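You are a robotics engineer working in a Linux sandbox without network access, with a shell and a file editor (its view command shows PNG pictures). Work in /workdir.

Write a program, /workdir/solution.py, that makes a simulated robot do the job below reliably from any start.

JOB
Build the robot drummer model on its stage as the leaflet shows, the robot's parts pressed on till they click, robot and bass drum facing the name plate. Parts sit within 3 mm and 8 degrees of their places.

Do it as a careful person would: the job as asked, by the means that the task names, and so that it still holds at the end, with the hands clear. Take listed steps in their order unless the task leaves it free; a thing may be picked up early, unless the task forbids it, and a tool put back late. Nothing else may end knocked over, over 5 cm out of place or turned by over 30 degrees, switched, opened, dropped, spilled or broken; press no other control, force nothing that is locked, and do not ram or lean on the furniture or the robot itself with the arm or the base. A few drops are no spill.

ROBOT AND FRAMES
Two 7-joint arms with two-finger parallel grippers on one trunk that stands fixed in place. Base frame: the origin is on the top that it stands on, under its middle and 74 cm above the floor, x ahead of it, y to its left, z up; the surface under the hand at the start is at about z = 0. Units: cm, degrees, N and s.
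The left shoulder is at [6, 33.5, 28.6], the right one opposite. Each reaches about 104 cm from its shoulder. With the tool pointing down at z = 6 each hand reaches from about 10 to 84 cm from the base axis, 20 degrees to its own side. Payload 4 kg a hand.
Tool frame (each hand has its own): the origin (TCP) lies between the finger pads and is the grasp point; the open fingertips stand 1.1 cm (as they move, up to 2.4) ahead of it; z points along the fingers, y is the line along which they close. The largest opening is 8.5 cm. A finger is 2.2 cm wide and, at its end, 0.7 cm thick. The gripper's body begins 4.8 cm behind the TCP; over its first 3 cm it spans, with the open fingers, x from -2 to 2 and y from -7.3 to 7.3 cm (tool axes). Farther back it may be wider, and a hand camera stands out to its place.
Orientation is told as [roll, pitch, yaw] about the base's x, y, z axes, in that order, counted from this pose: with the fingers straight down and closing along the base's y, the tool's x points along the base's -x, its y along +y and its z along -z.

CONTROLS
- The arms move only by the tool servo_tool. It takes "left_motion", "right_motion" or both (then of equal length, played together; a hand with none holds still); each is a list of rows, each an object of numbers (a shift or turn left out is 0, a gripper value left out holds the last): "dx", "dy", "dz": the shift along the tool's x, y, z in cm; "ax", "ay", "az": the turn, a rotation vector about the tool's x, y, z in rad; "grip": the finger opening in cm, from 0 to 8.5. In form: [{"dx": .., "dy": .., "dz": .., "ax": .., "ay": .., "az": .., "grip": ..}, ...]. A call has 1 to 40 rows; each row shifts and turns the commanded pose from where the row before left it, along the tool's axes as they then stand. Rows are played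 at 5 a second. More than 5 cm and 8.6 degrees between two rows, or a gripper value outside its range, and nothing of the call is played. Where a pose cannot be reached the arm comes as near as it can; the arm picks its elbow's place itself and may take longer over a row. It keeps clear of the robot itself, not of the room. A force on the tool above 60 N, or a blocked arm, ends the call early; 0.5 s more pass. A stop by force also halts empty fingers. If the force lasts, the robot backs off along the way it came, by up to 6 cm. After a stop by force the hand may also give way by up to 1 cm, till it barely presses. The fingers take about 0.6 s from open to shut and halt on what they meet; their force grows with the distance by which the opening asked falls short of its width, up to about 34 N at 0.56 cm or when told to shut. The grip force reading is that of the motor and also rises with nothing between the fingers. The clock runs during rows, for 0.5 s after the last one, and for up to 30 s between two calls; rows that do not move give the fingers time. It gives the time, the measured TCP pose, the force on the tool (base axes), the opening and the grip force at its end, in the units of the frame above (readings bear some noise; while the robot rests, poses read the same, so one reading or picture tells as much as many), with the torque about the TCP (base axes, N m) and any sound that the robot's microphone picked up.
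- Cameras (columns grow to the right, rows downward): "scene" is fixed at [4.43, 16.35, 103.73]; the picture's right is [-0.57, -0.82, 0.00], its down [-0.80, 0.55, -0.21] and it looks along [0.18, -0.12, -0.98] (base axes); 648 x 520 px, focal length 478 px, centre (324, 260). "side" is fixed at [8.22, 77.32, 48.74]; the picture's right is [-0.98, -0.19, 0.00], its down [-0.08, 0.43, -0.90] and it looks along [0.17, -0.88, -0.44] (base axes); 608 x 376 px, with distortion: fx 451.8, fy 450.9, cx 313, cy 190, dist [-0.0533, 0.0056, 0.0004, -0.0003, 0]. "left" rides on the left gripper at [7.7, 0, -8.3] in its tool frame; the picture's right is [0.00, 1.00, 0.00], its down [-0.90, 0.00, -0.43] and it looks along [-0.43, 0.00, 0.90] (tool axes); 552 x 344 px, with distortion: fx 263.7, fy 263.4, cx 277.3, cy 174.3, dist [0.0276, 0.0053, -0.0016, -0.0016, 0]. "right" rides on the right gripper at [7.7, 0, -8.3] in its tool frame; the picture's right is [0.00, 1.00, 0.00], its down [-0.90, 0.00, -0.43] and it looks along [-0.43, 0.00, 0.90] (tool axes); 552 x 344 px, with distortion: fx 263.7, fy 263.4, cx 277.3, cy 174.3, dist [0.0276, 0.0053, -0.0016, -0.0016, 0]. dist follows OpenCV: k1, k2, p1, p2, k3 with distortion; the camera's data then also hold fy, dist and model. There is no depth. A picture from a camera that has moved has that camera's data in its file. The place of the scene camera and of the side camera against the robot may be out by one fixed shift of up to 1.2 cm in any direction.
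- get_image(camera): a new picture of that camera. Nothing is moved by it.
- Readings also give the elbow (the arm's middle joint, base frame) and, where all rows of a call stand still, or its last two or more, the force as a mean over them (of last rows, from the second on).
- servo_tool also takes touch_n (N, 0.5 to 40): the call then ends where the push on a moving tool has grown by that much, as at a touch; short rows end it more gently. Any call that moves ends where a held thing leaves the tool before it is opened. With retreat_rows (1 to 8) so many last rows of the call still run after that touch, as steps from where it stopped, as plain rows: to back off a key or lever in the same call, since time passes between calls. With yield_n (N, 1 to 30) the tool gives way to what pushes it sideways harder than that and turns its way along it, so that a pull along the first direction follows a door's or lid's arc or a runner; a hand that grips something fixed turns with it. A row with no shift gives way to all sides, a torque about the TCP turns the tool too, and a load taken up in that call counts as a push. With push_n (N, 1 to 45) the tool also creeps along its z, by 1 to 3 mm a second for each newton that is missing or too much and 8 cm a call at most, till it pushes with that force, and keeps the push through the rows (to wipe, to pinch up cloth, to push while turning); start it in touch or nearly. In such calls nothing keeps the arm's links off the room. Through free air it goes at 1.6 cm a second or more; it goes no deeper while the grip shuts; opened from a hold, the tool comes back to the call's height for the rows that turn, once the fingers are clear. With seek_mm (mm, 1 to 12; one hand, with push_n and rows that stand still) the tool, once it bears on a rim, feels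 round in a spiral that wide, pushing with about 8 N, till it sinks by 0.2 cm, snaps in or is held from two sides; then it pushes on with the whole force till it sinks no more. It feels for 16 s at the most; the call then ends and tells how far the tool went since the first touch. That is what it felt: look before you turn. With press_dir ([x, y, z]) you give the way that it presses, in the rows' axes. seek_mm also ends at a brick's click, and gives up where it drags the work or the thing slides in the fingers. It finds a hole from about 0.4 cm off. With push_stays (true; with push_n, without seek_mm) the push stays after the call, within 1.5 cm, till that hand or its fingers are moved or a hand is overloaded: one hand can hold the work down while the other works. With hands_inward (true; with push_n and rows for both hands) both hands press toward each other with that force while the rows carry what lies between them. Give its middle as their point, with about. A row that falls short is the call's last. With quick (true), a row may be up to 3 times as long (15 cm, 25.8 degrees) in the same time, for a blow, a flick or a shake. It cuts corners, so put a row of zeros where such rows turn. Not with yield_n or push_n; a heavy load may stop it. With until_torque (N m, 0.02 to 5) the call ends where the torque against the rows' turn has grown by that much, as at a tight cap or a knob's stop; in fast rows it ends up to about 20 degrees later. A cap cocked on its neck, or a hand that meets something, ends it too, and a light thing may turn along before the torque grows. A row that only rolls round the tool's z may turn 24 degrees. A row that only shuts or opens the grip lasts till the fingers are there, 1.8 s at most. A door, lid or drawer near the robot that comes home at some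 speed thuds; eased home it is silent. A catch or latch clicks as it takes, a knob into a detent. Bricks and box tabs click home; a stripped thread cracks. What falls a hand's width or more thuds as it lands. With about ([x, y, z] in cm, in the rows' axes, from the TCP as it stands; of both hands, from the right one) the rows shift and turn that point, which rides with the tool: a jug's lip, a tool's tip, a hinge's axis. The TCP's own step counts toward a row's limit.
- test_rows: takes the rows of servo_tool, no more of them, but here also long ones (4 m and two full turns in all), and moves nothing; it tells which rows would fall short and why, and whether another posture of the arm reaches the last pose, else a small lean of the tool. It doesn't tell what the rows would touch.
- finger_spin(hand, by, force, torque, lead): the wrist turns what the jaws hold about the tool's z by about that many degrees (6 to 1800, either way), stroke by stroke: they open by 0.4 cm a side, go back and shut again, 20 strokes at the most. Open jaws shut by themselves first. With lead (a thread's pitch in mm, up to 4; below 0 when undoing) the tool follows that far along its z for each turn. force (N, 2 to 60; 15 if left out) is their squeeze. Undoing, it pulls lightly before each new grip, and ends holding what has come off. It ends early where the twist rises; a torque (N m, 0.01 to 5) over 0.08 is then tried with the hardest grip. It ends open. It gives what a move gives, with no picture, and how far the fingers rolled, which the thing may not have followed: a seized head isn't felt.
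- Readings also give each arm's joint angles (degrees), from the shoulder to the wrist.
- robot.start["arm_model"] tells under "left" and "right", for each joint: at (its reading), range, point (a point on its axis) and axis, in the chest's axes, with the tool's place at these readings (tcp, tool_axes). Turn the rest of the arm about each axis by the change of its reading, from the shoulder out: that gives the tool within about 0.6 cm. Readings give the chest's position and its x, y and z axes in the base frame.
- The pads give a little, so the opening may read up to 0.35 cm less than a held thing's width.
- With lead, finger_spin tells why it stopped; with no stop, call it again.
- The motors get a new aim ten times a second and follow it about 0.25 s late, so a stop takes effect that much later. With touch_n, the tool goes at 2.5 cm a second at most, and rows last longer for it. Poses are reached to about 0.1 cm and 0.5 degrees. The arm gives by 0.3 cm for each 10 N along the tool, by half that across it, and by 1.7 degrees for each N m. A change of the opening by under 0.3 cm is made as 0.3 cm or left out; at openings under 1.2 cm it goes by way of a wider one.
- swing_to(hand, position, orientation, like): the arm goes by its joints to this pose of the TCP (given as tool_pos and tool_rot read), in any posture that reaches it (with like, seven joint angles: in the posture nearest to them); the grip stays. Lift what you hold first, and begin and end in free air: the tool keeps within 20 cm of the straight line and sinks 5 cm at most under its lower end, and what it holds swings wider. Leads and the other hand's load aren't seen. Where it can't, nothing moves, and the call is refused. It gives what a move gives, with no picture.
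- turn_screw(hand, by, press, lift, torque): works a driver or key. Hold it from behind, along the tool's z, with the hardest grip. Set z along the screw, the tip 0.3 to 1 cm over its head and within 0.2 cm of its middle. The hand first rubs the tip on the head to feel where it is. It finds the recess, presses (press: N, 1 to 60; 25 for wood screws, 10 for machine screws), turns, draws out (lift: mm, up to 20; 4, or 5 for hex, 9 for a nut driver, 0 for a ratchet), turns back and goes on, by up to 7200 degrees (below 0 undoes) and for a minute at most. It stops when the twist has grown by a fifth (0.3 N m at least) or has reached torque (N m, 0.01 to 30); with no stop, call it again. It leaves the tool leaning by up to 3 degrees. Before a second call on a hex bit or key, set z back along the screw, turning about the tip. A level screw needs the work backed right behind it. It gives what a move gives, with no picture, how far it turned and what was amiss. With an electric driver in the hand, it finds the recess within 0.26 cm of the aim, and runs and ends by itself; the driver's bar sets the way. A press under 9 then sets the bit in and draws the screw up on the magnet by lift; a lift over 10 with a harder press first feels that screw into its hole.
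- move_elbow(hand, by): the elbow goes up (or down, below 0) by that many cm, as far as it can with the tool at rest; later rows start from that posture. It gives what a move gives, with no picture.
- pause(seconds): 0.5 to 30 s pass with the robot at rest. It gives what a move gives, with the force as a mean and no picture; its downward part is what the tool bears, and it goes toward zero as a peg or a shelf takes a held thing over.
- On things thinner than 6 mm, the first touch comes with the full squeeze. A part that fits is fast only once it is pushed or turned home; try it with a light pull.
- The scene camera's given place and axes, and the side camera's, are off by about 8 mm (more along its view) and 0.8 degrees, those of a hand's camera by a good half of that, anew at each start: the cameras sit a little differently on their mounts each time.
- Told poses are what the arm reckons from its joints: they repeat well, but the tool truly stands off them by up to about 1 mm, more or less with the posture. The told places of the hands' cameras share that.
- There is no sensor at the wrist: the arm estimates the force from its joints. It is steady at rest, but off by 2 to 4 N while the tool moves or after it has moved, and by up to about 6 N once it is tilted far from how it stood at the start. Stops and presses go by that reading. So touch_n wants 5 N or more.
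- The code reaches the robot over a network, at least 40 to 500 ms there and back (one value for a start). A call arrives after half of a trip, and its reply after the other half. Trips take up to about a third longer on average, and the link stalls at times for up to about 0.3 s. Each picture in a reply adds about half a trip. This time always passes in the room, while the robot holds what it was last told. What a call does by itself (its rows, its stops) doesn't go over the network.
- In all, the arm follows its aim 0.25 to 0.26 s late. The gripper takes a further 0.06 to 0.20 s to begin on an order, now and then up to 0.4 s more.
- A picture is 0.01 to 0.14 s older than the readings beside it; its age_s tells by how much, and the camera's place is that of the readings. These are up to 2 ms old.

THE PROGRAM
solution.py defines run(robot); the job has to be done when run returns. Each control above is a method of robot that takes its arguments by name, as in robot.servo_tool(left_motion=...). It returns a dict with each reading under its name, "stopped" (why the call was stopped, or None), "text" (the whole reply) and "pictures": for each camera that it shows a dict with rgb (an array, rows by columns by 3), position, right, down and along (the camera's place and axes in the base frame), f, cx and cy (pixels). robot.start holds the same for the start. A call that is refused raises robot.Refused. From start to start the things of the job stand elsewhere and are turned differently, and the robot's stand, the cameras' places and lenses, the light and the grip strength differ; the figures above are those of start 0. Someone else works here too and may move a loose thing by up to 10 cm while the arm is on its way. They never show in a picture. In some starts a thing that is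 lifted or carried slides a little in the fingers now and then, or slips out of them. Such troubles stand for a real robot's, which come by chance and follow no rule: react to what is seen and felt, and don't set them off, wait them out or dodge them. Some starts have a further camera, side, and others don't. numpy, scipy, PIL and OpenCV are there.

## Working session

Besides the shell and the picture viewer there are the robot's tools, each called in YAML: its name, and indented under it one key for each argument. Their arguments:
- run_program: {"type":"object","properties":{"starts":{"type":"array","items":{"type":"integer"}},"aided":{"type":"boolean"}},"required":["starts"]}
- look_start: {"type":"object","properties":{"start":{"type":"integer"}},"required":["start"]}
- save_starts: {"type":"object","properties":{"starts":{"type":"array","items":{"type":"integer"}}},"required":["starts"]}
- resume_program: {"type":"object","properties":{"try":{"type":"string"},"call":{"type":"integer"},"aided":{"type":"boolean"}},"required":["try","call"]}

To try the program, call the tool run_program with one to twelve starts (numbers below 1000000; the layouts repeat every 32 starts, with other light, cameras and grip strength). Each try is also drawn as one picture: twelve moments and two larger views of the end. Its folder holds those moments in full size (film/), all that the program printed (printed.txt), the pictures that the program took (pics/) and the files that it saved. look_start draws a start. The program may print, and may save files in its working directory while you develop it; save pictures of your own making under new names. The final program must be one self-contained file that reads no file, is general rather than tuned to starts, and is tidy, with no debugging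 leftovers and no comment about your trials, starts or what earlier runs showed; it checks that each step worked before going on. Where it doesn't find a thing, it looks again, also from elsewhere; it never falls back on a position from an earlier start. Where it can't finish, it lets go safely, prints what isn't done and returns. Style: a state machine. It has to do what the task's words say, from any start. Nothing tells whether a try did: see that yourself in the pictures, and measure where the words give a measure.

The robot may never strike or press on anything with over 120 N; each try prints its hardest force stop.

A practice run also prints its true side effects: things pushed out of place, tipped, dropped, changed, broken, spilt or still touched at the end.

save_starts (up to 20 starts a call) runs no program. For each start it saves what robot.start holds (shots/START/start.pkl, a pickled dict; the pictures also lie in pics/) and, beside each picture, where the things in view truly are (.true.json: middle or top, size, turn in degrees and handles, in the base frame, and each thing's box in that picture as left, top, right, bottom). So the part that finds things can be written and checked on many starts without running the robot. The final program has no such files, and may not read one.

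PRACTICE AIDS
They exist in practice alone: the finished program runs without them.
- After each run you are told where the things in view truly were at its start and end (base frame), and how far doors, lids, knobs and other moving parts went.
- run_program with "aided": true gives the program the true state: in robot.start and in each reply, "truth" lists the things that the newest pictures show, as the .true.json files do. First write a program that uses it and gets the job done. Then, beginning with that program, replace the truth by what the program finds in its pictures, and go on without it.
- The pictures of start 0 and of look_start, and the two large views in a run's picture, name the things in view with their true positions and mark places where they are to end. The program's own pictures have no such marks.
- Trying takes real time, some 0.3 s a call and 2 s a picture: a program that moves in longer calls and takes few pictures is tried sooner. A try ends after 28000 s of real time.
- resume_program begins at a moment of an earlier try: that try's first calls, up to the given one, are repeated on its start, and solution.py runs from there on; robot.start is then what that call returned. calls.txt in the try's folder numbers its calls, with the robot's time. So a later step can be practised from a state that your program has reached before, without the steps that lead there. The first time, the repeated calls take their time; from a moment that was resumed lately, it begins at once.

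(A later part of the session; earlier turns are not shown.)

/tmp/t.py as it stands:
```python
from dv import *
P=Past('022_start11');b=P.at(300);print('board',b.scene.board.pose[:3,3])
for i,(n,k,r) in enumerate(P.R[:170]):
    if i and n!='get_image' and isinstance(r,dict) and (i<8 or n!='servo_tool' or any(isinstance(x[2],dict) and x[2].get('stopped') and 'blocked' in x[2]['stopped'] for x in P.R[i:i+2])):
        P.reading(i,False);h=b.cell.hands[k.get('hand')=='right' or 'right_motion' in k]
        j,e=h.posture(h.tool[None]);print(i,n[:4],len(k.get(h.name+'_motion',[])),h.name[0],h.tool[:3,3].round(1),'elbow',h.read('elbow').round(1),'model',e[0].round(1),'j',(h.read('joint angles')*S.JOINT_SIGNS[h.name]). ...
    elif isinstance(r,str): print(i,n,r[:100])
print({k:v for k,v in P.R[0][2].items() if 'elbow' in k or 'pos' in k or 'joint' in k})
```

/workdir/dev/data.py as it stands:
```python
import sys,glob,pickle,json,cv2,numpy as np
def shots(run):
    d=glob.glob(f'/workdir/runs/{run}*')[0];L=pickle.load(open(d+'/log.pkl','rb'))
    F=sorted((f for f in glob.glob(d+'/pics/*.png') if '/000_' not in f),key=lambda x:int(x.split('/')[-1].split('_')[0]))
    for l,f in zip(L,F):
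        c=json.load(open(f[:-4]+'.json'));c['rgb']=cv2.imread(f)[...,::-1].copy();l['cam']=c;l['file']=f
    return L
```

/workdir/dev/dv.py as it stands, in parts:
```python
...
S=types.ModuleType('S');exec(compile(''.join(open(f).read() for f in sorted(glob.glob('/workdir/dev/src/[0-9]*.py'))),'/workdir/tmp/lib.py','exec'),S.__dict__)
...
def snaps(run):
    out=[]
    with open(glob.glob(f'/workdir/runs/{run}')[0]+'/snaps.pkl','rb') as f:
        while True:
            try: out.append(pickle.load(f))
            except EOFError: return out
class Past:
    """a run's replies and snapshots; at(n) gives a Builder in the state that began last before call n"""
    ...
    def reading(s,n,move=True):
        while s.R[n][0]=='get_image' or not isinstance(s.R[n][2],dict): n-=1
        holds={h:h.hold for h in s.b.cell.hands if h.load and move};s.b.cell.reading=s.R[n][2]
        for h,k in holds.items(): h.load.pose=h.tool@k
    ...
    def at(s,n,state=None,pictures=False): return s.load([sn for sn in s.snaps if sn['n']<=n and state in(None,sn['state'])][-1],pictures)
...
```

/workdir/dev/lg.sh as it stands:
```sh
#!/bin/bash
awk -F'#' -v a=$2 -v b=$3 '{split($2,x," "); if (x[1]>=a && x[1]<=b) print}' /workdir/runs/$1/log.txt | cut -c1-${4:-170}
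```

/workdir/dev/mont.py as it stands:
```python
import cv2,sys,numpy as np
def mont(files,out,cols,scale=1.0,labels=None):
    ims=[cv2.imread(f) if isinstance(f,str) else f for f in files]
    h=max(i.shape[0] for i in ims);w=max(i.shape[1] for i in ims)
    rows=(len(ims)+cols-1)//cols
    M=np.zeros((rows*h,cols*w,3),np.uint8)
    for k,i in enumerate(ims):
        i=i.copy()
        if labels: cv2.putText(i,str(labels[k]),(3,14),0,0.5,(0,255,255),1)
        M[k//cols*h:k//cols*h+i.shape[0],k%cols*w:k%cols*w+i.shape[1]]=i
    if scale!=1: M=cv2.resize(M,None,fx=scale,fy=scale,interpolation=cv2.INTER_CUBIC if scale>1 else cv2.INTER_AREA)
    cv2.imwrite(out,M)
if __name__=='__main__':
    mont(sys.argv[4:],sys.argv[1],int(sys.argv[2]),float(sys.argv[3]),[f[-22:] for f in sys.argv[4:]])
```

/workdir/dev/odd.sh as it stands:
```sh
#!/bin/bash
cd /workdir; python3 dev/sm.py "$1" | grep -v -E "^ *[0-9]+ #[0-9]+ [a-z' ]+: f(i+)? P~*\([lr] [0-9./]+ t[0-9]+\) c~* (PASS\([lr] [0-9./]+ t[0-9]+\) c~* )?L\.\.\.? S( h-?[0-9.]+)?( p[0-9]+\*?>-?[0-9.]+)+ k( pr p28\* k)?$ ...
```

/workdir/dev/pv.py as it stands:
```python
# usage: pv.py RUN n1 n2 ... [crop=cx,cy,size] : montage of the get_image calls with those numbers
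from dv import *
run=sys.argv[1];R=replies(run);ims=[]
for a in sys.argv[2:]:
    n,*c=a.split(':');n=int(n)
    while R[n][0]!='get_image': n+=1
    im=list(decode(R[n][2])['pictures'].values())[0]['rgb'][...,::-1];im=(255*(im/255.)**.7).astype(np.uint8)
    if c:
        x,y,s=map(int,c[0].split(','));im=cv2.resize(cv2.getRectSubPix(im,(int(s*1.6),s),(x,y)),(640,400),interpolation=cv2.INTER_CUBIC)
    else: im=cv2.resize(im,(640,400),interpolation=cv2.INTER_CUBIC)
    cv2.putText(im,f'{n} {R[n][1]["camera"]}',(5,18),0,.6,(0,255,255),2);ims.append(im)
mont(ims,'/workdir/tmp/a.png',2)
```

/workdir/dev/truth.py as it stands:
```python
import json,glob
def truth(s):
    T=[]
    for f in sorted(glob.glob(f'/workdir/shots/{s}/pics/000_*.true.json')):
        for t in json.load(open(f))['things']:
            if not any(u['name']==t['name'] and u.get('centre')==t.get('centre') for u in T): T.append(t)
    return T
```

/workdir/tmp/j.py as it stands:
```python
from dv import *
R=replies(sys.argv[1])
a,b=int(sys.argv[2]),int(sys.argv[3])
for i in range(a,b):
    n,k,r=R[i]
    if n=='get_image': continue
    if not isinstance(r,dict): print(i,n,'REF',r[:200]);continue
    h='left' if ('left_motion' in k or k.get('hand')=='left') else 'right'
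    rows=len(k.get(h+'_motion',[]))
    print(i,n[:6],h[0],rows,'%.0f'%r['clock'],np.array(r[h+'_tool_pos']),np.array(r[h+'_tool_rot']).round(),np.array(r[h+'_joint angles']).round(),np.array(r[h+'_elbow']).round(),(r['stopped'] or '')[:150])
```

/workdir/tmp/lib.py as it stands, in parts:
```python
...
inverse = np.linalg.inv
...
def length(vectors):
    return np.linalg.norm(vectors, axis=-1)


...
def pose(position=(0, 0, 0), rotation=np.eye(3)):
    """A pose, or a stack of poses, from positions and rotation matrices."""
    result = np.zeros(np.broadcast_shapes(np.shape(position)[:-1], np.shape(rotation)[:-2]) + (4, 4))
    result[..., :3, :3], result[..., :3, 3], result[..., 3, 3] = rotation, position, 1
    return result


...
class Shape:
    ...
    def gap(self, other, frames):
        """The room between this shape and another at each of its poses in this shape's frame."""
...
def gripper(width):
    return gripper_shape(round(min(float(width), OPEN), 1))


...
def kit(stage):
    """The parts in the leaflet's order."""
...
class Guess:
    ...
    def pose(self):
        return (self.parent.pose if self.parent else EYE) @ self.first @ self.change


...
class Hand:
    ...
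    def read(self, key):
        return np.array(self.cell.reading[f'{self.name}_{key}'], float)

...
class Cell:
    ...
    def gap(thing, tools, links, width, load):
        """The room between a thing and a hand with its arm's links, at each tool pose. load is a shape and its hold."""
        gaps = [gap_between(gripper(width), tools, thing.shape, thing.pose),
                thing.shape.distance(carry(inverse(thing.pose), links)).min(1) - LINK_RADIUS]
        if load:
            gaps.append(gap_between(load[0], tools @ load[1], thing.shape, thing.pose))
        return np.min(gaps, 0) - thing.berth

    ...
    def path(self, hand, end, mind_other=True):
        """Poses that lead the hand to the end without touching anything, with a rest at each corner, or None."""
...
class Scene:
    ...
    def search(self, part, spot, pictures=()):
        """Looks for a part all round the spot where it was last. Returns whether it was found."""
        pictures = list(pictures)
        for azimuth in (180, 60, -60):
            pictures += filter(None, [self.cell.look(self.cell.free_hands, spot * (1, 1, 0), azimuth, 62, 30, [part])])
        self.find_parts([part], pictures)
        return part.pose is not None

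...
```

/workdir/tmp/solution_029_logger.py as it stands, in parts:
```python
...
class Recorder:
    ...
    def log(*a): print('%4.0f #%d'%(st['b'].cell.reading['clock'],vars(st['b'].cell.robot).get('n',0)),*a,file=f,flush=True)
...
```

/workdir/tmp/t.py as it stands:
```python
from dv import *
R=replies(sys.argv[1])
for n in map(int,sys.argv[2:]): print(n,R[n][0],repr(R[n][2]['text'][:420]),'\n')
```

run_program:
  starts: [1048,1049,1059,1067,1069,1074]

```text
start 1048: the program ran to its end; ended at 1107 s after 585 calls; force stops 0; side effects: none; picture: runs/032_start1048/film.png
truly, at the start (base frame, cm): model stage middle [36.8, 2.6, 2.2], turned -89.0 degrees; model bass drum middle [41.9, 22.7, 5.3], turned -89.0 degrees; small model tom middle [9.1, 23.4, 1.4], turned -7.0 degrees; large model tom middle [19.9, 38.0, 2.7], turned -24.0 degrees; model floor tom middle [42.1, 35.3, 3.5], turned -89.0 degrees; model snare drum middle [8.0, 14.7, 2.5], turned -107.0 degrees; model cymbal stand middle [32.4, 19.5, 6.3], turned -89.0 degrees; large model cymbal middle [18.4, 9.5, 1.7], turned 115.0 degrees; model cymbal stand middle [45.1, -14.2, 6.3], turned -89.0 degrees; small model cymbal middle [20.4, -2.6, 1.7], turned 136.0 degrees; seated robot legs middle [43.5, -30.2, 3.7], turned -89.0 degrees; robot torso middle [43.8, -21.7, 3.6], turned -89.0 degrees; robot arm middle [28.1, -16.5, 2.4], turned -89.0 degrees; robot arm middle [20.6, -19.8, 1.5], turned 82.0 degrees; robot head middle [24.8, -33.1, 2.2], turned -83.0 degrees; drummer leaflet middle [62.1, -0.3, 13.3], turned -90.0 degrees
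truly, at the end (base frame, cm): model stage middle [36.8, 2.6, 2.2], turned -89.0 degrees; model bass drum middle [31.6, 2.5, 6.9], turned -89.0 degrees; small model tom middle [31.7, 0.0, 11.7], turned -27.0 degrees; large model tom middle [31.6, 5.1, 12.1], turned -3.0 degrees; model floor tom middle [39.5, 9.3, 5.1], turned -51.0 degrees; model snare drum middle [39.7, -3.9, 5.0], turned -127.0 degrees; model cymbal stand middle [31.4, 12.3, 7.9], turned -129.0 degrees; large model cymbal middle [31.4, 12.3, 13.1], turned 114.0 degrees; model cymbal stand middle [31.8, -7.3, 7.9], turned -89.0 degrees; small model cymbal middle [31.8, -7.3, 13.1], turned 118.0 degrees; seated robot legs middle [41.2, 2.7, 5.3], turned -89.0 degrees; robot torso middle [42.6, 2.7, 9.8], turned -89.0 degrees; robot arm middle [40.0, 5.9, 11.0], turned -89.0 degrees; robot arm middle [40.1, -0.5, 11.0], turned -89.0 degrees; robot head middle [42.6, 2.7, 12.8], turned -88.0 degrees; teal band t-shirt middle [37.8, 61.9, 3.6], its own corners (two of the hem, then the upper outer ends) [[37.3, 69.8, 0.5], [38.1, 62.6, 0.5], [27.9, 57.0, 0.5], [45.4, 67.4, 0.5]], the middle of its top edge [35.4, 53.5, 0.9], 21% lying open
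The drummer is built.
clock 1107 setbacks 0

start 1049: the program ran to its end; ended at 1124 s after 570 calls; force stops 0; side effects: none; picture: runs/032_start1049/film.png
truly, at the start (base frame, cm): model stage middle [37.3, 2.5, 2.2], turned -90.0 degrees; model bass drum middle [42.8, 22.5, 5.3], turned -90.0 degrees; small model tom middle [21.0, 15.0, 2.3], turned 56.0 degrees; large model tom middle [24.8, 35.5, 2.7], turned -90.0 degrees; model floor tom middle [43.3, 35.0, 3.5], turned -90.0 degrees; model snare drum middle [15.8, 25.4, 1.9], turned 79.0 degrees; model cymbal stand middle [33.3, 19.5, 6.3], turned -90.0 degrees; large model cymbal middle [10.1, 14.1, 0.8], turned -113.0 degrees; model cymbal stand middle [53.8, -1.3, 4.7], turned -168.0 degrees; small model cymbal middle [19.2, -7.9, 1.7], turned 120.0 degrees; seated robot legs middle [43.3, -30.5, 3.7], turned -90.0 degrees; robot torso middle [43.8, -22.0, 3.6], turned -90.0 degrees; robot arm middle [23.9, -20.6, 1.5], turned 94.0 degrees; robot arm middle [15.9, -20.8, 0.6], turned -52.0 degrees; robot head middle [28.3, -31.5, 2.2], turned -90.0 degrees; green project board middle [34.3, 2.5, 0.5], turned -90.0 degrees
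truly, at the end (base frame, cm): model stage middle [37.3, 2.5, 2.2], turned -90.0 degrees; model bass drum middle [32.2, 2.5, 6.9], turned -90.0 degrees; small model tom middle [32.2, -0.1, 11.7], turned -3.0 degrees; large model tom middle [32.2, 5.1, 12.1], turned -70.0 degrees; model floor tom middle [40.2, 9.1, 5.1], turned -69.0 degrees; model snare drum middle [40.1, -4.1, 5.0], turned 73.0 degrees; model cymbal stand middle [32.1, 12.3, 7.9], turned -130.0 degrees; large model cymbal middle [32.1, 12.3, 13.1], turned -33.0 degrees; model cymbal stand middle [32.1, -7.3, 7.9], turned -11.0 degrees; small model cymbal middle [32.2, -7.3, 13.1], turned 84.0 degrees; seated robot legs middle [41.7, 2.5, 5.3], turned -90.0 degrees; robot torso middle [43.1, 2.5, 9.8], turned -90.0 degrees; robot arm middle [40.5, 5.7, 11.0], turned -90.0 degrees; robot arm middle [40.5, -0.7, 11.0], turned -90.0 degrees; robot head middle [43.1, 2.5, 12.8], turned -90.0 degrees; cooler swing button middle [42.7, -61.9, 2.0], slid to -0.0 (shut 0.0, open 0.1)
truly, parts that move: cooler swing button slides from 0 (shut) to 1 (open) mm: -0 at the start, -0 to -0 on the way, -0 at the end
The drummer is built.
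clock 1124 setbacks 0

start 1059: the program ran to its end; ended at 1077 s after 501 calls; force stops 0; side effects: none; picture: runs/032_start1059/film.png
truly, at the start (base frame, cm): model stage middle [39.1, 2.9, 2.2], turned 96.0 degrees; model bass drum middle [42.8, 22.5, 5.3], turned -90.0 degrees; small model tom middle [21.9, 23.7, 2.3], turned -81.0 degrees; large model tom middle [21.4, 35.7, 2.7], turned 9.0 degrees; model floor tom middle [43.3, 35.0, 3.5], turned -90.0 degrees; model snare drum middle [33.3, 28.5, 3.4], turned -90.0 degrees; model cymbal stand middle [33.3, 19.5, 6.3], turned -90.0 degrees; large model cymbal middle [9.9, 21.2, 0.8], turned 16.0 degrees; model cymbal stand middle [45.3, -14.5, 6.3], turned -90.0 degrees; small model cymbal middle [19.1, 0.2, 1.7], turned -156.0 degrees; seated robot legs middle [43.4, -30.5, 3.7], turned -90.0 degrees; robot torso middle [43.8, -22.0, 3.6], turned -90.0 degrees; robot arm middle [30.2, -39.2, 1.5], turned -73.0 degrees; robot arm middle [28.2, -24.0, 2.4], turned -90.0 degrees; robot head middle [21.5, -18.9, 2.2], turned -169.0 degrees; drummer leaflet middle [62.3, 0.4, 13.3], turned -91.0 degrees
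truly, at the end (base frame, cm): model stage middle [39.0, 2.9, 2.2], turned 96.0 degrees; model bass drum middle [44.2, 3.4, 6.9], turned 96.0 degrees; small model tom middle [43.9, 6.0, 11.7], turned 19.0 degrees; large model tom middle [44.5, 0.8, 12.1], turned 49.0 degrees; model floor tom middle [36.9, -4.0, 5.1], turned -111.0 degrees; model snare drum middle [35.5, 9.1, 5.0], turned -31.0 degrees; model cymbal stand middle [43.1, 13.2, 7.9], turned -109.0 degrees; large model cymbal middle [45.3, -6.3, 13.1], turned -24.0 degrees; model cymbal stand middle [45.2, -6.3, 7.9], turned -69.0 degrees; small model cymbal middle [43.2, 13.2, 13.1], turned -176.0 degrees; seated robot legs middle [34.7, 2.4, 5.3], turned 97.0 degrees; robot torso middle [33.3, 2.2, 9.8], turned 97.0 degrees; robot arm middle [36.2, -0.6, 11.0], turned 97.0 degrees; robot arm middle [35.4, 5.7, 11.0], turned 97.0 degrees; robot head middle [33.3, 2.2, 12.8], turned 97.0 degrees; teal band t-shirt middle [37.7, 61.9, 3.6], its own corners (two of the hem, then the upper outer ends) [[37.3, 69.8, 0.5], [38.1, 62.6, 0.5], [27.9, 57.0, 0.5], [45.4, 67.4, 0.5]], the middle of its top edge [35.4, 53.5, 0.9], 21% lying open
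truly, parts that move: cooler swing button slides from 0 (shut) to 1 (open) mm: -0 at the start, -0 to -0 on the way, -0 at the end
The drummer is built.
clock 1077 setbacks 0

start 1067: the program ran to its end; ended at 1630 s after 659 calls; force stops 0; side effects: none; picture: runs/032_start1067/film.png
truly, at the start (base frame, cm): model stage middle [32.3, -2.5, 2.2], turned -90.0 degrees; model bass drum middle [37.8, 17.5, 5.3], turned -90.0 degrees; small model tom middle [17.5, 23.8, 2.3], turned 144.0 degrees; large model tom middle [17.1, 34.3, 2.7], turned 58.0 degrees; model floor tom middle [38.3, 30.0, 3.5], turned -90.0 degrees; model snare drum middle [17.9, 4.8, 3.4], turned 159.0 degrees; model cymbal stand middle [28.3, 14.5, 6.3], turned -90.0 degrees; large model cymbal middle [0.2, 10.6, 0.8], turned -44.0 degrees; model cymbal stand middle [49.0, -16.5, 4.8], turned 30.0 degrees; small model cymbal middle [15.9, -6.3, 1.7], turned 20.0 degrees; seated robot legs middle [38.3, -35.5, 3.7], turned -90.0 degrees; robot torso middle [38.8, -27.0, 3.6], turned -90.0 degrees; robot arm middle [13.4, -25.2, 1.5], turned -118.0 degrees; robot arm middle [19.9, -42.0, 1.0], turned -91.0 degrees; robot head middle [23.3, -36.5, 2.2], turned -90.0 degrees; drummer leaflet middle [58.2, -2.5, 13.3], turned -90.0 degrees
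truly, at the end (base frame, cm): model stage middle [32.4, -2.5, 2.2], turned -90.0 degrees; model bass drum middle [27.2, -2.5, 6.9], turned -90.0 degrees; small model tom middle [27.2, -5.0, 11.7], turned 144.0 degrees; large model tom middle [27.2, 0.2, 12.1], turned 78.0 degrees; model floor tom middle [35.2, 4.1, 5.1], turned -109.0 degrees; model snare drum middle [35.2, -9.1, 5.0], turned 58.0 degrees; model cymbal stand middle [27.2, 7.3, 7.9], turned -110.0 degrees; large model cymbal middle [27.2, 7.3, 13.1], turned -125.0 degrees; model cymbal stand middle [27.2, -12.3, 7.9], turned -177.0 degrees; small model cymbal middle [27.2, -12.3, 13.1], turned 0.0 degrees; seated robot legs middle [36.7, -2.5, 5.3], turned -90.0 degrees; robot torso middle [38.2, -2.5, 9.8], turned -89.0 degrees; robot arm middle [35.6, 0.7, 11.0], turned -89.0 degrees; robot arm middle [35.6, -5.7, 11.0], turned -90.0 degrees; robot head middle [38.2, -2.5, 12.8], turned -89.0 degrees; teal band t-shirt middle [32.7, 56.9, 3.6], its own corners (two of the hem, then the upper outer ends) [[32.3, 64.8, 0.5], [33.1, 57.6, 0.5], [22.9, 52.0, 0.5], [40.4, 62.4, 0.5]], the middle of its top edge [30.4, 48.5, 0.9], 21% lying open
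truly, parts that move: cooler swing button slides from 0 (shut) to 1 (open) mm: -0 at the start, -0 to -0 on the way, -0 at the end; seventh cooler louvre turns from 0 (shut) to 35 (open) degrees: 0 at the start, 0 to 0 on the way, 0 at the end; cooler cool button slides from 0 (shut) to 1 (open) mm: -0 at the start, -0 to -0 on the way, -0 at the end
The drummer is built.
clock 1629 setbacks 0

start 1069: the program ran to its end; ended at 1309 s after 619 calls; force stops 0; side effects: none; picture: runs/032_start1069/film.png
truly, at the start (base frame, cm): model stage middle [37.3, -2.5, 2.2], turned -90.0 degrees; model bass drum middle [42.8, 17.5, 5.3], turned -90.0 degrees; small model tom middle [14.7, 14.4, 1.4], turned -116.0 degrees; large model tom middle [14.7, 40.1, 2.0], turned -132.0 degrees; model floor tom middle [43.3, 30.0, 3.5], turned -90.0 degrees; model snare drum middle [33.3, 23.5, 3.4], turned -90.0 degrees; model cymbal stand middle [33.3, 14.5, 6.3], turned -90.0 degrees; large model cymbal middle [6.1, 20.4, 0.8], turned -13.0 degrees; model cymbal stand middle [53.9, -18.6, 4.8], turned 10.0 degrees; small model cymbal middle [19.4, -8.6, 1.7], turned 46.0 degrees; seated robot legs middle [43.3, -35.5, 3.7], turned -90.0 degrees; robot torso middle [43.8, -27.0, 3.6], turned -90.0 degrees; robot arm middle [28.2, -21.5, 2.4], turned -90.0 degrees; robot arm middle [28.2, -29.0, 2.4], turned -90.0 degrees; robot head middle [20.8, -23.4, 2.2], turned -103.0 degrees; drummer leaflet middle [63.1, -2.6, 13.3], turned -90.0 degrees
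truly, at the end (base frame, cm): model stage middle [37.4, -2.5, 2.2], turned -90.0 degrees; model bass drum middle [32.2, -2.5, 6.9], turned -91.0 degrees; small model tom middle [32.1, -5.1, 11.7], turned 164.0 degrees; large model tom middle [32.2, 0.1, 12.1], turned -37.0 degrees; model floor tom middle [40.2, 4.0, 5.1], turned 31.0 degrees; model snare drum middle [40.2, -9.2, 5.0], turned 170.0 degrees; model cymbal stand middle [32.2, 7.3, 7.9], turned -29.0 degrees; large model cymbal middle [32.2, 7.3, 13.1], turned -53.0 degrees; model cymbal stand middle [32.2, -12.3, 7.9], turned -172.0 degrees; small model cymbal middle [32.2, -12.3, 13.1], turned 45.0 degrees; seated robot legs middle [41.7, -2.5, 5.3], turned -91.0 degrees; robot torso middle [43.2, -2.5, 9.8], turned -91.0 degrees; robot arm middle [40.6, 0.7, 11.0], turned -90.0 degrees; robot arm middle [40.5, -5.7, 11.0], turned -91.0 degrees; robot head middle [43.2, -2.5, 12.8], turned -91.0 degrees; teal band t-shirt middle [37.8, 56.9, 3.6], its own corners (two of the hem, then the upper outer ends) [[37.3, 64.8, 0.5], [38.1, 57.6, 0.5], [27.9, 52.0, 0.5], [45.4, 62.4, 0.5]], the middle of its top edge [35.4, 48.5, 0.9], 21% lying open
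PICK, large tom: the fingers did not close on it
PICK, large tom: the fingers did not close on it
CARRY, large tom: the left arm was stopped: stopped in row 4 (left hand): the held thing left the tool; the commanded pose is now the measured one
The drummer is built.
clock 1308 setbacks 3

start 1074: the program ran to its end; ended at 1405 s after 597 calls; force stops 0; side effects: none; picture: runs/032_start1074/film.png
truly, at the start (base frame, cm): model stage middle [37.3, -2.5, 2.2], turned -90.0 degrees; model bass drum middle [42.8, 17.5, 5.3], turned -90.0 degrees; small model tom middle [19.1, 11.8, 2.3], turned 126.0 degrees; large model tom middle [17.8, 34.3, 1.8], turned 82.0 degrees; model floor tom middle [43.3, 30.0, 3.5], turned -90.0 degrees; model snare drum middle [19.4, 23.6, 3.4], turned -22.0 degrees; model cymbal stand middle [33.3, 14.5, 6.3], turned -90.0 degrees; large model cymbal middle [11.8, 7.4, 0.8], turned 85.0 degrees; model cymbal stand middle [45.3, -19.5, 6.3], turned -90.0 degrees; small model cymbal middle [16.3, -13.3, 0.8], turned -75.0 degrees; seated robot legs middle [43.3, -35.5, 3.7], turned -90.0 degrees; robot torso middle [43.8, -27.0, 3.6], turned -90.0 degrees; robot arm middle [24.0, -40.1, 1.5], turned -86.0 degrees; robot arm middle [21.4, -26.8, 1.5], turned 51.0 degrees; robot head middle [28.3, -36.5, 2.2], turned -90.0 degrees; drummer leaflet middle [63.2, -1.6, 13.3], turned -90.0 degrees
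truly, at the end (base frame, cm): model stage middle [37.4, -2.5, 2.2], turned -90.0 degrees; model bass drum middle [32.3, -2.5, 6.9], turned -89.0 degrees; small model tom middle [32.3, -5.1, 11.7], turned -94.0 degrees; large model tom middle [32.2, 0.1, 12.1], turned 122.0 degrees; model floor tom middle [40.2, 4.1, 5.1], turned 128.0 degrees; model snare drum middle [40.2, -9.0, 5.0], turned -41.0 degrees; model cymbal stand middle [32.3, 7.3, 7.9], turned -10.0 degrees; large model cymbal middle [32.3, 7.3, 13.1], turned 125.0 degrees; model cymbal stand middle [32.2, -12.3, 7.9], turned -90.0 degrees; small model cymbal middle [32.2, -12.2, 13.1], turned -95.0 degrees; seated robot legs middle [41.8, -2.5, 5.3], turned -90.0 degrees; robot torso middle [43.2, -2.5, 9.8], turned -90.0 degrees; robot arm middle [40.6, -5.7, 11.0], turned -90.0 degrees; robot arm middle [40.6, 0.7, 11.0], turned -90.0 degrees; robot head middle [43.2, -2.5, 12.8], turned -90.0 degrees; teal band t-shirt middle [37.8, 56.9, 3.6], its own corners (two of the hem, then the upper outer ends) [[37.3, 64.8, 0.5], [38.1, 57.6, 0.5], [27.9, 52.0, 0.5], [45.4, 62.4, 0.5]], the middle of its top edge [35.4, 48.5, 0.9], 21% lying open
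truly, parts that move: cooler swing button slides from 0 (shut) to 1 (open) mm: -0 at the start, -0 to -0 on the way, -0 at the end
The drummer is built.
clock 1404 setbacks 0
```

```bash
cd /workdir; dev/odd.sh '032_*' 2>&1 | cut -c1-330; grep -n "large tom" runs/032_start1069/log.txt | head -3
```

```text
== 032_start1048
 618 #294 floor tom: f P(l 4.56/4.60 t1) c L... S h0.91 p12>0.89 L.. S h0.89 p12>0.88 L.. S h0.92 p12>0.91 L... S h0.86 p12>0.84 L.. S h0.02 p8>0.01 k
== 032_start1049
 207 #103 right arm: f P(l 1.60/1.55 t3) c PASS(r 1.19/1.20 t76) c L.. S h0.87 L.. S h0.13 p8>0.12 k pr p28* k
== 032_start1059
== 032_start1067
 512 #203 left arm: f P SHOVE fii P(r-lean 1.67/1.55 t20) c PASS(l 1.19/1.20 t50) c L.. S h0.18 p8>0.10 k pr p30* k
1024 #401 bass drum: f P(l 4.01/4.00 t11) c L.. S h0.99 p12>0.97 L.. S h0.98 p12>0.96 L.. S h1.02 p12>0.99 L.. S h0.18 p8>0.17 k
== 032_start1069
 273 #131 left arm: f P(r 1.20/1.20 t20) c L.. S h0.84 L.. S h0.13 p8>0.11 k pr p28* k
 606 #304 large tom: f P !! the fingers did not close on it#313  fi P !! the fingers did not close on it#335  fi P(l 4.00/4.00 t46) c h5.01 !! the left arm was stopped: stopped in #360  SURVEY f P(l 2.00/2.00 t14) c PASS(r 3.96/4.00 t57) c L.. S p8>-0.09 k
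== 032_start1074
 417 #167 left arm: f P(l 1.29/1.25 t16) c PASS SET_DOWN h-6.61 fii P(r 1.59/1.55 t7) c PASS(l 1.20/1.20 t14) c L.. S h0.80 L.. S h0.13 p8>0.10 k pr p30* k
 852 #342 floor tom: f P(l 4.53/4.60 t0) c L... S h0.85 p12>0.83 L... S h-0.02 p8>-0.04 k
176: 606 #304 FIND large tom left
177: 606 #304 PICK large tom left
180: 632 #313 RECOVER large tom left
```

```bash
cd /workdir; dev/lg.sh 032_start1069 304 365 190; dev/py tmp/j.py 032_start1069 308 314 | cut -c1-200; dev/py tmp/j.py 032_start1069 330 361 | cut -c1-200;  dev/py dev/pv.py 032_start1069 309 315 331 337 352 357
```

```text
 606 #304    measure 2 [0.79 0.65] stage [-0.05 -0.02  0.  ] [ 0.02  0.04  0.04  0.46 -0.11 -0.19]
 606 #304 FIND large tom left
 606 #304 PICK large tom left
 624 #309    refine True 0.34 [-0.04 -0.01 -0.   -0.22 -0.09 -0.  ]
 632 #313   !! the fingers did not close on it
 632 #313 RECOVER large tom left
 634 #316    measure 2 [0.77] stage [-0.07 -0.12  0.02]
 634 #316 FIND large tom left
 652 #324    confirm large tom True 0.45 True [ 16.45  39.51   2.07 -93.84  82.41 121.88]
 652 #324 PICK large tom left
 674 #331    refine True 0.44 [ 0.04 -0.    0.05 -0.12 -0.36 -0.  ]
 682 #335   !! the fingers did not close on it
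 682 #335 RECOVER large tom left
 684 #338    measure 2 [0.76] stage [ 0.01 -0.01  0.01]
 684 #338 FIND large tom left
 707 #347    confirm large tom True 0.43 True [ 12.94  40.19   1.98 -50.59 -86.4  -76.43]
 707 #347 PICK large tom left
 718 #352    refine True 0.33 [ 0.05 -0.08  0.   -0.18  0.12 -0.  ]
 724 #355    grip left at [12.85 40.18  2.  ] g [1.51 0.27 3.83] [-0.7  -0.12 -0.71] w 4.00/4.00 tilt 46
 725 #356 CARRY large tom left
 725 #357    load True 0.33 [ 0.12  0.07  0.07 -0.13  2.03  0.16]
 734 #360    stop left row 4 (left hand): the held thing left the tool; the commanded pose is now the measured on [35.04 31.26 18.61] [0.3 1.8 0.3] h 5.01
 734 #360   !! the left arm was stopped: stopped in row 4 (left hand): the held thing left the tool; the commanded pose is now the measured one
 734 #360 RECOVER large tom left
 734 #362    measure 2 [0.78] stage [ 0.04  0.07 -0.01]
 734 #362 SURVEY large tom left
308 servo_ l 15 624 [20.96 38.41  8.17] [-29.  27. -56.] [   5.   37.   15.  127.    1.   55. -121.] [31. 32. 62.] 
310 servo_ l 3 627 [19.08 38.54  5.82] [-29.  26. -56.] [   3.   40.   14.  130.    1.   48. -122.] [33. 32. 61.] 
311 servo_ l 8 629 [17.59 38.66  3.89] [-29.  26. -56.] [   2.   43.   14.  133.    0.   42. -121.] [35. 32. 59.] 
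312 servo_ l 1 630 [17.56 38.63  4.06] [-29.  26. -56.] [   2.   43.   14.  133.    0.   42. -121.] [35. 32. 59.] 
313 servo_ l 1 632 [17.57 38.62  4.09] [-29.  26. -56.] [   2.   43.   14.  133.    0.   42. -121.] [35. 32. 59.] 
330 servo_ l 5 674 [20.76 36.09  7.54] [ 10. -44. 128.] [ 18.  41.   0. 128.  17.  55.  15.] [32. 25. 60.] 
332 servo_ l 3 676 [19.1  37.41  5.34] [ 10. -44. 128.] [ 17.  44.   1. 132.  20.  48.  13.] [34. 25. 59.] 
333 servo_ l 8 679 [17.67 38.48  3.54] [ 10. -44. 128.] [ 17.  48.   3. 134.  22.  42.  12.] [36. 24. 57.] 
334 servo_ l 1 680 [17.67 38.47  3.54] [ 10. -44. 128.] [ 17.  48.   3. 134.  22.  42.  12.] [36. 24. 57.] 
335 servo_ l 1 682 [17.65 38.48  3.64] [ 10. -44. 128.] [ 17.  47.   3. 135.  22.  42.  12.] [36. 24. 57.] 
336 servo_ l 6 684 [20.44 36.32  7.11] [ 10. -44. 128.] [ 18.  41.   0. 129.  18.  54.  14.] [33. 25. 60.] 
339 servo_ l 1 686 [20.42 36.34  7.09] [ 10. -44. 128.] [ 18.  41.   0. 129.  18.  54.  14.] [33. 25. 60.] 
340 servo_ l 23 691 [14.8  45.13  8.49] [  33.  -11. -157.] [-60.  33.  23. 134. -25.  53.  79.] [17. 53. 64.] 
342 servo_ l 11 695 [13.7  45.18 15.8 ] [  18.  -35. -106.] [-56.  25.  39. 130. -22.  71.  32.] [16. 48. 66.] 
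343 swing_ l 0 697 [13.6  45.21 15.87] [  19.  -35. -106.] [-84.  22.   2. 129. -14.  67.  16.] [ 7. 49. 68.] 
344 servo_ l 19 702 [11.11 45.35 15.93] [-51.   6.  44.] [-79.  36.  41. 129. -26.  80. -84.] [10. 58. 62.] 
345 swing_ l 0 704 [11.16 45.36 15.92] [-51.   6.  44.] [-105.   31.    4.  128.  -18.   72. -104.] [-0. 54. 65.] 
346 servo_ l 8 707 [10.89 45.38  6.85] [-51.  17.  55.] [-106.   48.    7.  129.  -24.   58. -107.] [-3. 63. 57.] 
348 servo_ l 1 710 [10.92 45.44  6.86] [-51.  17.  55.] [-105.   48.    7.  129.  -24.   58. -107.] [-3. 63. 57.] 
349 servo_ l 18 714 [10.76 47.52  7.32] [  8. -46. -80.] [-119.   49.  -33.  123.    8.   58.  -24.] [-10.  60.  56.] 
350 swing_ l 0 717 [10.74 47.52  7.23] [  7. -46. -80.] [-94.  43.   2. 124. -14.  59.   4.] [ 4. 62. 59.] 
351 servo_ l 3 718 [10.72 47.7   7.34] [ 14. -44. -90.] [-95.  43.  -1. 124. -12.  59.   9.] [ 3. 61. 59.] 
353 servo_ l 2 720 [11.37 45.54  5.25] [ 14. -44. -90.] [-94.  46.  -1. 128. -13.  52.  10.] [ 3. 63. 58.] 
354 servo_ l 8 722 [11.95 43.96  3.56] [ 14. -44. -90.] [-94.  49.  -2. 130. -15.  47.  11.] [ 3. 64. 56.] 
355 servo_ l 1 724 [11.94 43.95  3.54] [ 14. -44. -90.] [-94.  49.  -2. 131. -15.  46.  11.] [ 3. 64. 56.] 
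356 servo_ l 5 725 [11.96 43.93  7.06] [ 14. -44. -90.] [-94.  42.  -1. 131. -14.  52.  10.] [ 4. 61. 60.] 
358 servo_ l 18 730 [31.61 36.81 18.86] [ 41.   0. 171.] [-67.  30. -38. 116. -14.  67.  47.] [14. 53. 65.] 
359 swing_ l 0 733 [31.62 36.88 18.74] [ 41.  -0. 171.] [-40.  25.   0. 117. -27.  73.  64.] [19. 45. 67.] 
360 servo_ l 14 734 [35.04 31.26 18.61] [ 39.  12. 151.] [-34.  26.  -8. 114. -28.  70.  75.] [21. 44. 66.] stopped in row 4 (left hand): the held thing left the tool; the commanded pose is now the me
```

View /workdir/tmp/a.png

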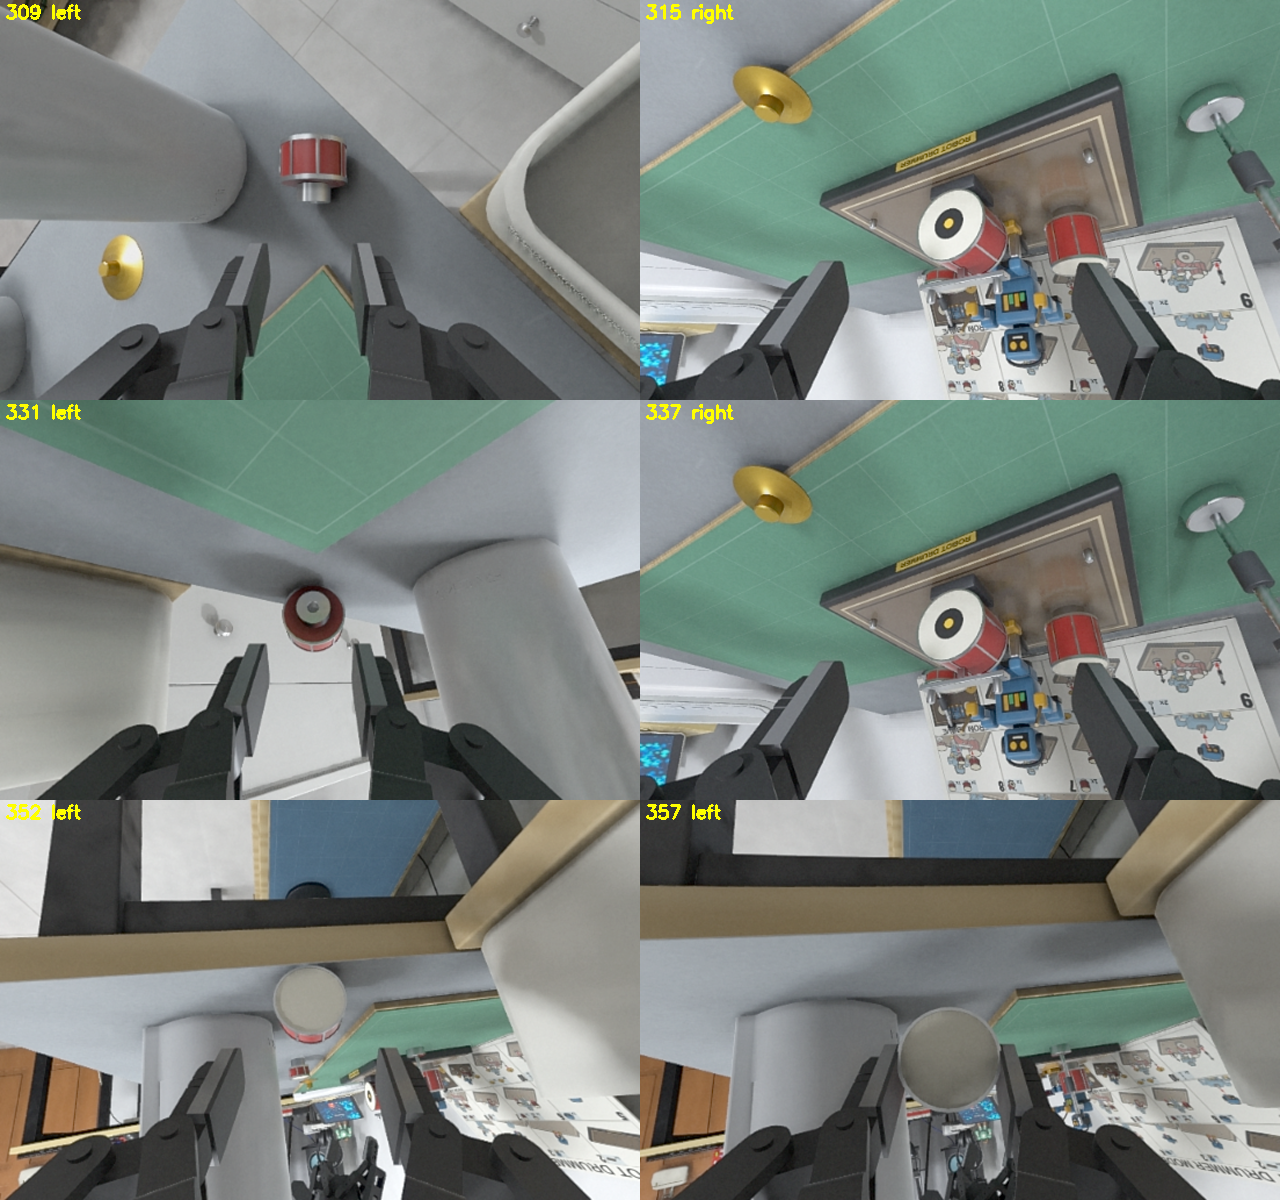

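```bash
cd /workdir; dev/py tmp/t.py 032_start1069 311 312 313 333 334 335 | cut -c1-330
```

```text
311 servo_tool 'clock: 629.1\nleft_tool_pos: [17.59, 38.66, 3.89]\nleft_tool_rot: [-28.6, 26.4, -55.6]\nleft_contact_force: [-1.1, -2.6, 0.5]\nleft_torque: [0.61, -0.18, -0.25]\nleft_width: 3.48\nleft_gripper_force: 0.0\nleft_joint angles: [2.3, 43.0, 13.6, 133.4, 0.5, 41.5, -120.9]\nleft_elbow: [34.82, 32.4, 59.3]\nright_tool_p

312 servo_tool 'clock: 630.4\nleft_tool_pos: [17.56, 38.63, 4.06]\nleft_tool_rot: [-28.8, 26.5, -55.7]\nleft_contact_force: [-0.1, -3.3, 5.2]\nleft_mean force: [-0.32, -3.33, 3.79]\nleft_torque: [0.57, -0.05, -0.15]\nleft_width: 1.48\nleft_gripper_force: 30.5\nleft_joint angles: [2.3, 42.8, 13.6, 133.2, 0.5, 42.1, -120.9]\nleft_

313 servo_tool 'clock: 632.0\nleft_tool_pos: [17.57, 38.62, 4.09]\nleft_tool_rot: [-28.9, 26.5, -55.7]\nleft_contact_force: [-1.0, -2.0, -0.1]\nleft_mean force: [-0.86, -1.97, 0.29]\nleft_torque: [0.58, -0.13, -0.19]\nleft_width: 3.52\nleft_gripper_force: 0.1\nleft_joint angles: [2.4, 42.8, 13.7, 133.2, 0.5, 42.2, -120.9]\nleft_

333 servo_tool 'clock: 678.9\nleft_tool_pos: [17.67, 38.48, 3.54]\nleft_tool_rot: [10.1, -44.0, 127.6]\nleft_contact_force: [-1.4, -3.4, 0.8]\nleft_torque: [0.54, -0.31, -0.43]\nleft_width: 3.56\nleft_gripper_force: 0.0\nleft_joint angles: [17.1, 47.7, 2.7, 134.5, 21.6, 42.2, 11.8]\nleft_elbow: [35.87, 24.4, 56.9]\nright_tool_po

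334 servo_tool 'clock: 680.2\nleft_tool_pos: [17.67, 38.47, 3.54]\nleft_tool_rot: [10.1, -44.0, 127.6]\nleft_contact_force: [-1.6, -3.3, 0.6]\nleft_mean force: [-1.45, -3.39, 0.7]\nleft_torque: [0.57, -0.3, -0.43]\nleft_width: 0.0\nleft_gripper_force: 25.1\nleft_joint angles: [17.1, 47.7, 2.7, 134.5, 21.6, 42.2, 11.8]\nleft_elbo

335 servo_tool 'clock: 681.5\nleft_tool_pos: [17.65, 38.48, 3.64]\nleft_tool_rot: [9.9, -43.7, 127.8]\nleft_contact_force: [-1.9, -3.1, 0.4]\nleft_mean force: [-1.92, -3.14, 0.52]\nleft_torque: [0.6, -0.28, -0.4]\nleft_width: 3.48\nleft_gripper_force: 0.0\nleft_joint angles: [17.1, 47.3, 2.7, 134.8, 21.7, 41.9, 11.7]\nleft_elbow
```

```bash
cd /workdir; cat > tmp/g.py <<'E'
from dv import *
import os
def tol(kind,G,W):
    out=np.zeros(len(G))
    for w in np.unique(W):
        m=np.flatnonzero(W==w);ok=np.ones(len(m),bool)
        for d in np.arange(.1,1.01,.1):
            for v in ((0,0,-1),(.7,0,-.7),(-.7,0,-.7),(1,0,0),(-1,0,0)):
                ok&=S.gripper(w-.3).gap(kind.shape,S.inverse(G[m]@S.pose(np.array(v)*d)))<-.1
            out[m[ok]]=d
    return out
if __name__=='__main__':
    parts=S.kit(None);T={}
    for p in parts:
        if p.kind in T: continue
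        G,W,C=p.kind.grasps;T[p.kind]=t=tol(p.kind,G,W)
        for w in np.unique(W): print(p.name,w,np.bincount((t[W==w]*10+.5).astype(int),minlength=11))
    for d in sorted(sum([glob.glob('/workdir/runs/'+a) for a in sys.argv[1:]],[])):
        run=os.path.basename(d);SN=snaps(run);L=open(d+'/log.txt').read().split('\n');R=None
        for i,l in enumerate(L):
            m=re.search(r'#(\d+) +grip (\S+) at .* g \[(.*)\] \[(.*)\] w (\S+)/(\S+)',l)
            if not m: continue
            n=int(m[1]);p=parts[[s for s in SN if s['n']<n][-1]['part']];G,W,C=p.kind.grasps;GG=(p.kind.spins[:,None]@G).reshape(-1,4,4)
            g,z=np.array(m[3].split(),float),np.array(m[4].split(),float);k=(S.length(GG[:,:3,3]-g)+S.length(GG[:,:3,2]-z)+abs(np.tile(W,len(p.kind.spins))-float(m[6]))).argmin()%len(G)
            if T[p.kind][k]<.35: print(run,n,p.name,m[2],'tol %.1f'%T[p.kind][k],m[5],m[6],'cost %.1f'%C[k],[x[10:70] for x in L[i+1:i+8] if '!!' in x])
E
dev/py tmp/g.py '02[789]_*' '03*'; cat > tmp/g2.py <<'E'
from dv import *
from g import tol
P=Past('032_start1069')
for n in (311,333):
    b=P.at(n,'PICK');P.reading(n);h=b.cell.hands[0];g=S.inverse(b.part.pose)@h.tool;print(g[:3,3],g[:3,2],tol(b.part.kind,g[None],np.array([2.])))
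E
PYTHONPATH=tmp dev/py tmp/g2.py
```

```text
legs 2.4 [  0   0   4   4   4   4  10   8  14  16 122]
legs 3.5 [  4  10  10  14   6  16  16  22  28  20 196]
legs 3.6 [  8  10   8  16  14  16  20  18  14  28 154]
legs 4.5 [  0   0   0   0   0   0   0   0   0   2 282]
legs 4.8 [ 0  0  4  6  0  8 10  6  6 10 28]
torso 2.85 [  0   0   2  10   8   8  18  16  16  24 618]
torso 4.0 [ 26  40  40  44  52  28  62  20  46  24 128]
right arm 1.2 [  6  22  26   8  24  26   8  22  28   2 118]
right arm 1.25 [ 6  6  6  6  8 10 10 10  8 12 82]
right arm 1.5 [ 10  10   6  24  22  12  32  28  12  22 182]
right arm 1.55 [  6   8  16  14  12  20  20  10  22  22 152]
head 2.65 [  0   0   2   6   2   4  10  12  16  30 278]
head 3.8 [  0   0   0   0   4  68   0   4  68   0 216]
snare drum 3.0 [ 4  6  4  6  2  6  6 10 14  8  4]
snare drum 4.4 [  0   0   0   4   8  14  18  16  22   8 118]
floor tom 3.0 [4 6 4 4 2 6 2 2 4 2 0]
floor tom 4.6 [ 2  2 12 14  4 12 10 30 28  8 28]
bass drum 4.0 [  0   0   0   0   0   0   2   2   0   4 322]
bass drum 5.6 [ 4 20  0 10 10  0 10 10  0 10  0]
large tom 2 [4 6 2 0 0 6 0 0 0 0 0]
large tom 4 [22  2  6  8 14 14  8 22 28 14 70]
small tom 2.0 [4 8 2 4 2 6 0 4 4 0 0]
small tom 3.0 [  0   0   0   6   4  10  16  12  24  10 126]
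large cymbal's stand 1.2 [ 0  6  6  6  8 12  6  8  8 16 84]
large cymbal's stand 1.4 [ 0  6 16  0  6 16  0  0  6 16 20]
large cymbal's stand 2.8 [ 0  0  0  4  4  6 12  4  6  8 43]
large cymbal 1.3 [0 0 0 6 0 0 4 0 0 0 0]
large cymbal 5.8 [ 4  4  6 12  8  6  8  8 24 24  0]
small cymbal 1.3 [0 0 0 6 0 0 4 0 0 0 0]
small cymbal 4.2 [ 6  6 14  6  6 14  0  6  6 16 24]
027_start19 493 large cymbal left tol 0.3 1.27 1.30 cost 1.6 []
027_start20 544 small cymbal right tol 0.3 1.29 1.30 cost 1.6 []
027_start23 469 large cymbal left tol 0.3 1.28 1.30 cost 1.6 []
028_start14 339 large tom left tol 0.0 1.87 2.00 cost 2.6 []
028_start14 476 large cymbal left tol 0.3 1.29 1.30 cost 1.6 []
028_start28 171 left arm right tol 0.3 1.61 1.55 cost 2.6 []
028_start29 385 large tom left tol 0.2 2.01 2.00 cost 1.9 []
028_start31 406 small tom left tol 0.2 1.89 2.00 cost 1.9 []
029_start1025 157 right arm left tol 0.3 1.63 1.55 cost 5.7 ['  !! it has slipped from the fingers']
029_start1025 175 right arm left tol 0.3 1.60 1.55 cost 5.7 []
029_start1028 383 large tom right tol 0.0 1.84 2.00 cost 2.6 []
029_start1031 545 large cymbal left tol 0.3 1.29 1.30 cost 1.6 []
030_start1029 586 small cymbal right tol 0.3 1.28 1.30 cost 1.6 []
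031_start1035 184 left arm right tol 0.1 1.28 1.25 cost 6.7 []
031_start1035 208 left arm right tol 0.3 1.61 1.55 cost 2.6 []
031_start1039 437 small tom left tol 0.3 1.93 2.00 cost 1.9 []
031_start1041 122 right arm right tol 0.3 1.64 1.55 cost 2.6 []
031_start1045 179 left arm left-LEAN tol 0.3 1.35 1.25 cost 3.6 []
031_start1045 612 small cymbal right tol 0.3 1.27 1.30 cost 1.6 []
032_start1049 501 large cymbal left tol 0.3 1.29 1.30 cost 1.6 []
032_start1067 234 left arm right-LEAN tol 0.2 1.67 1.55 cost 5.7 []Traceback (most recent call last):
  File "/workdir/tmp/g2.py", line 1, in <module>
    from dv import *
  File "/workdir/dev/dv.py", line 3, in <module>
    import numpy as np,cv2
ModuleNotFoundError: No module named 'cv2'
```

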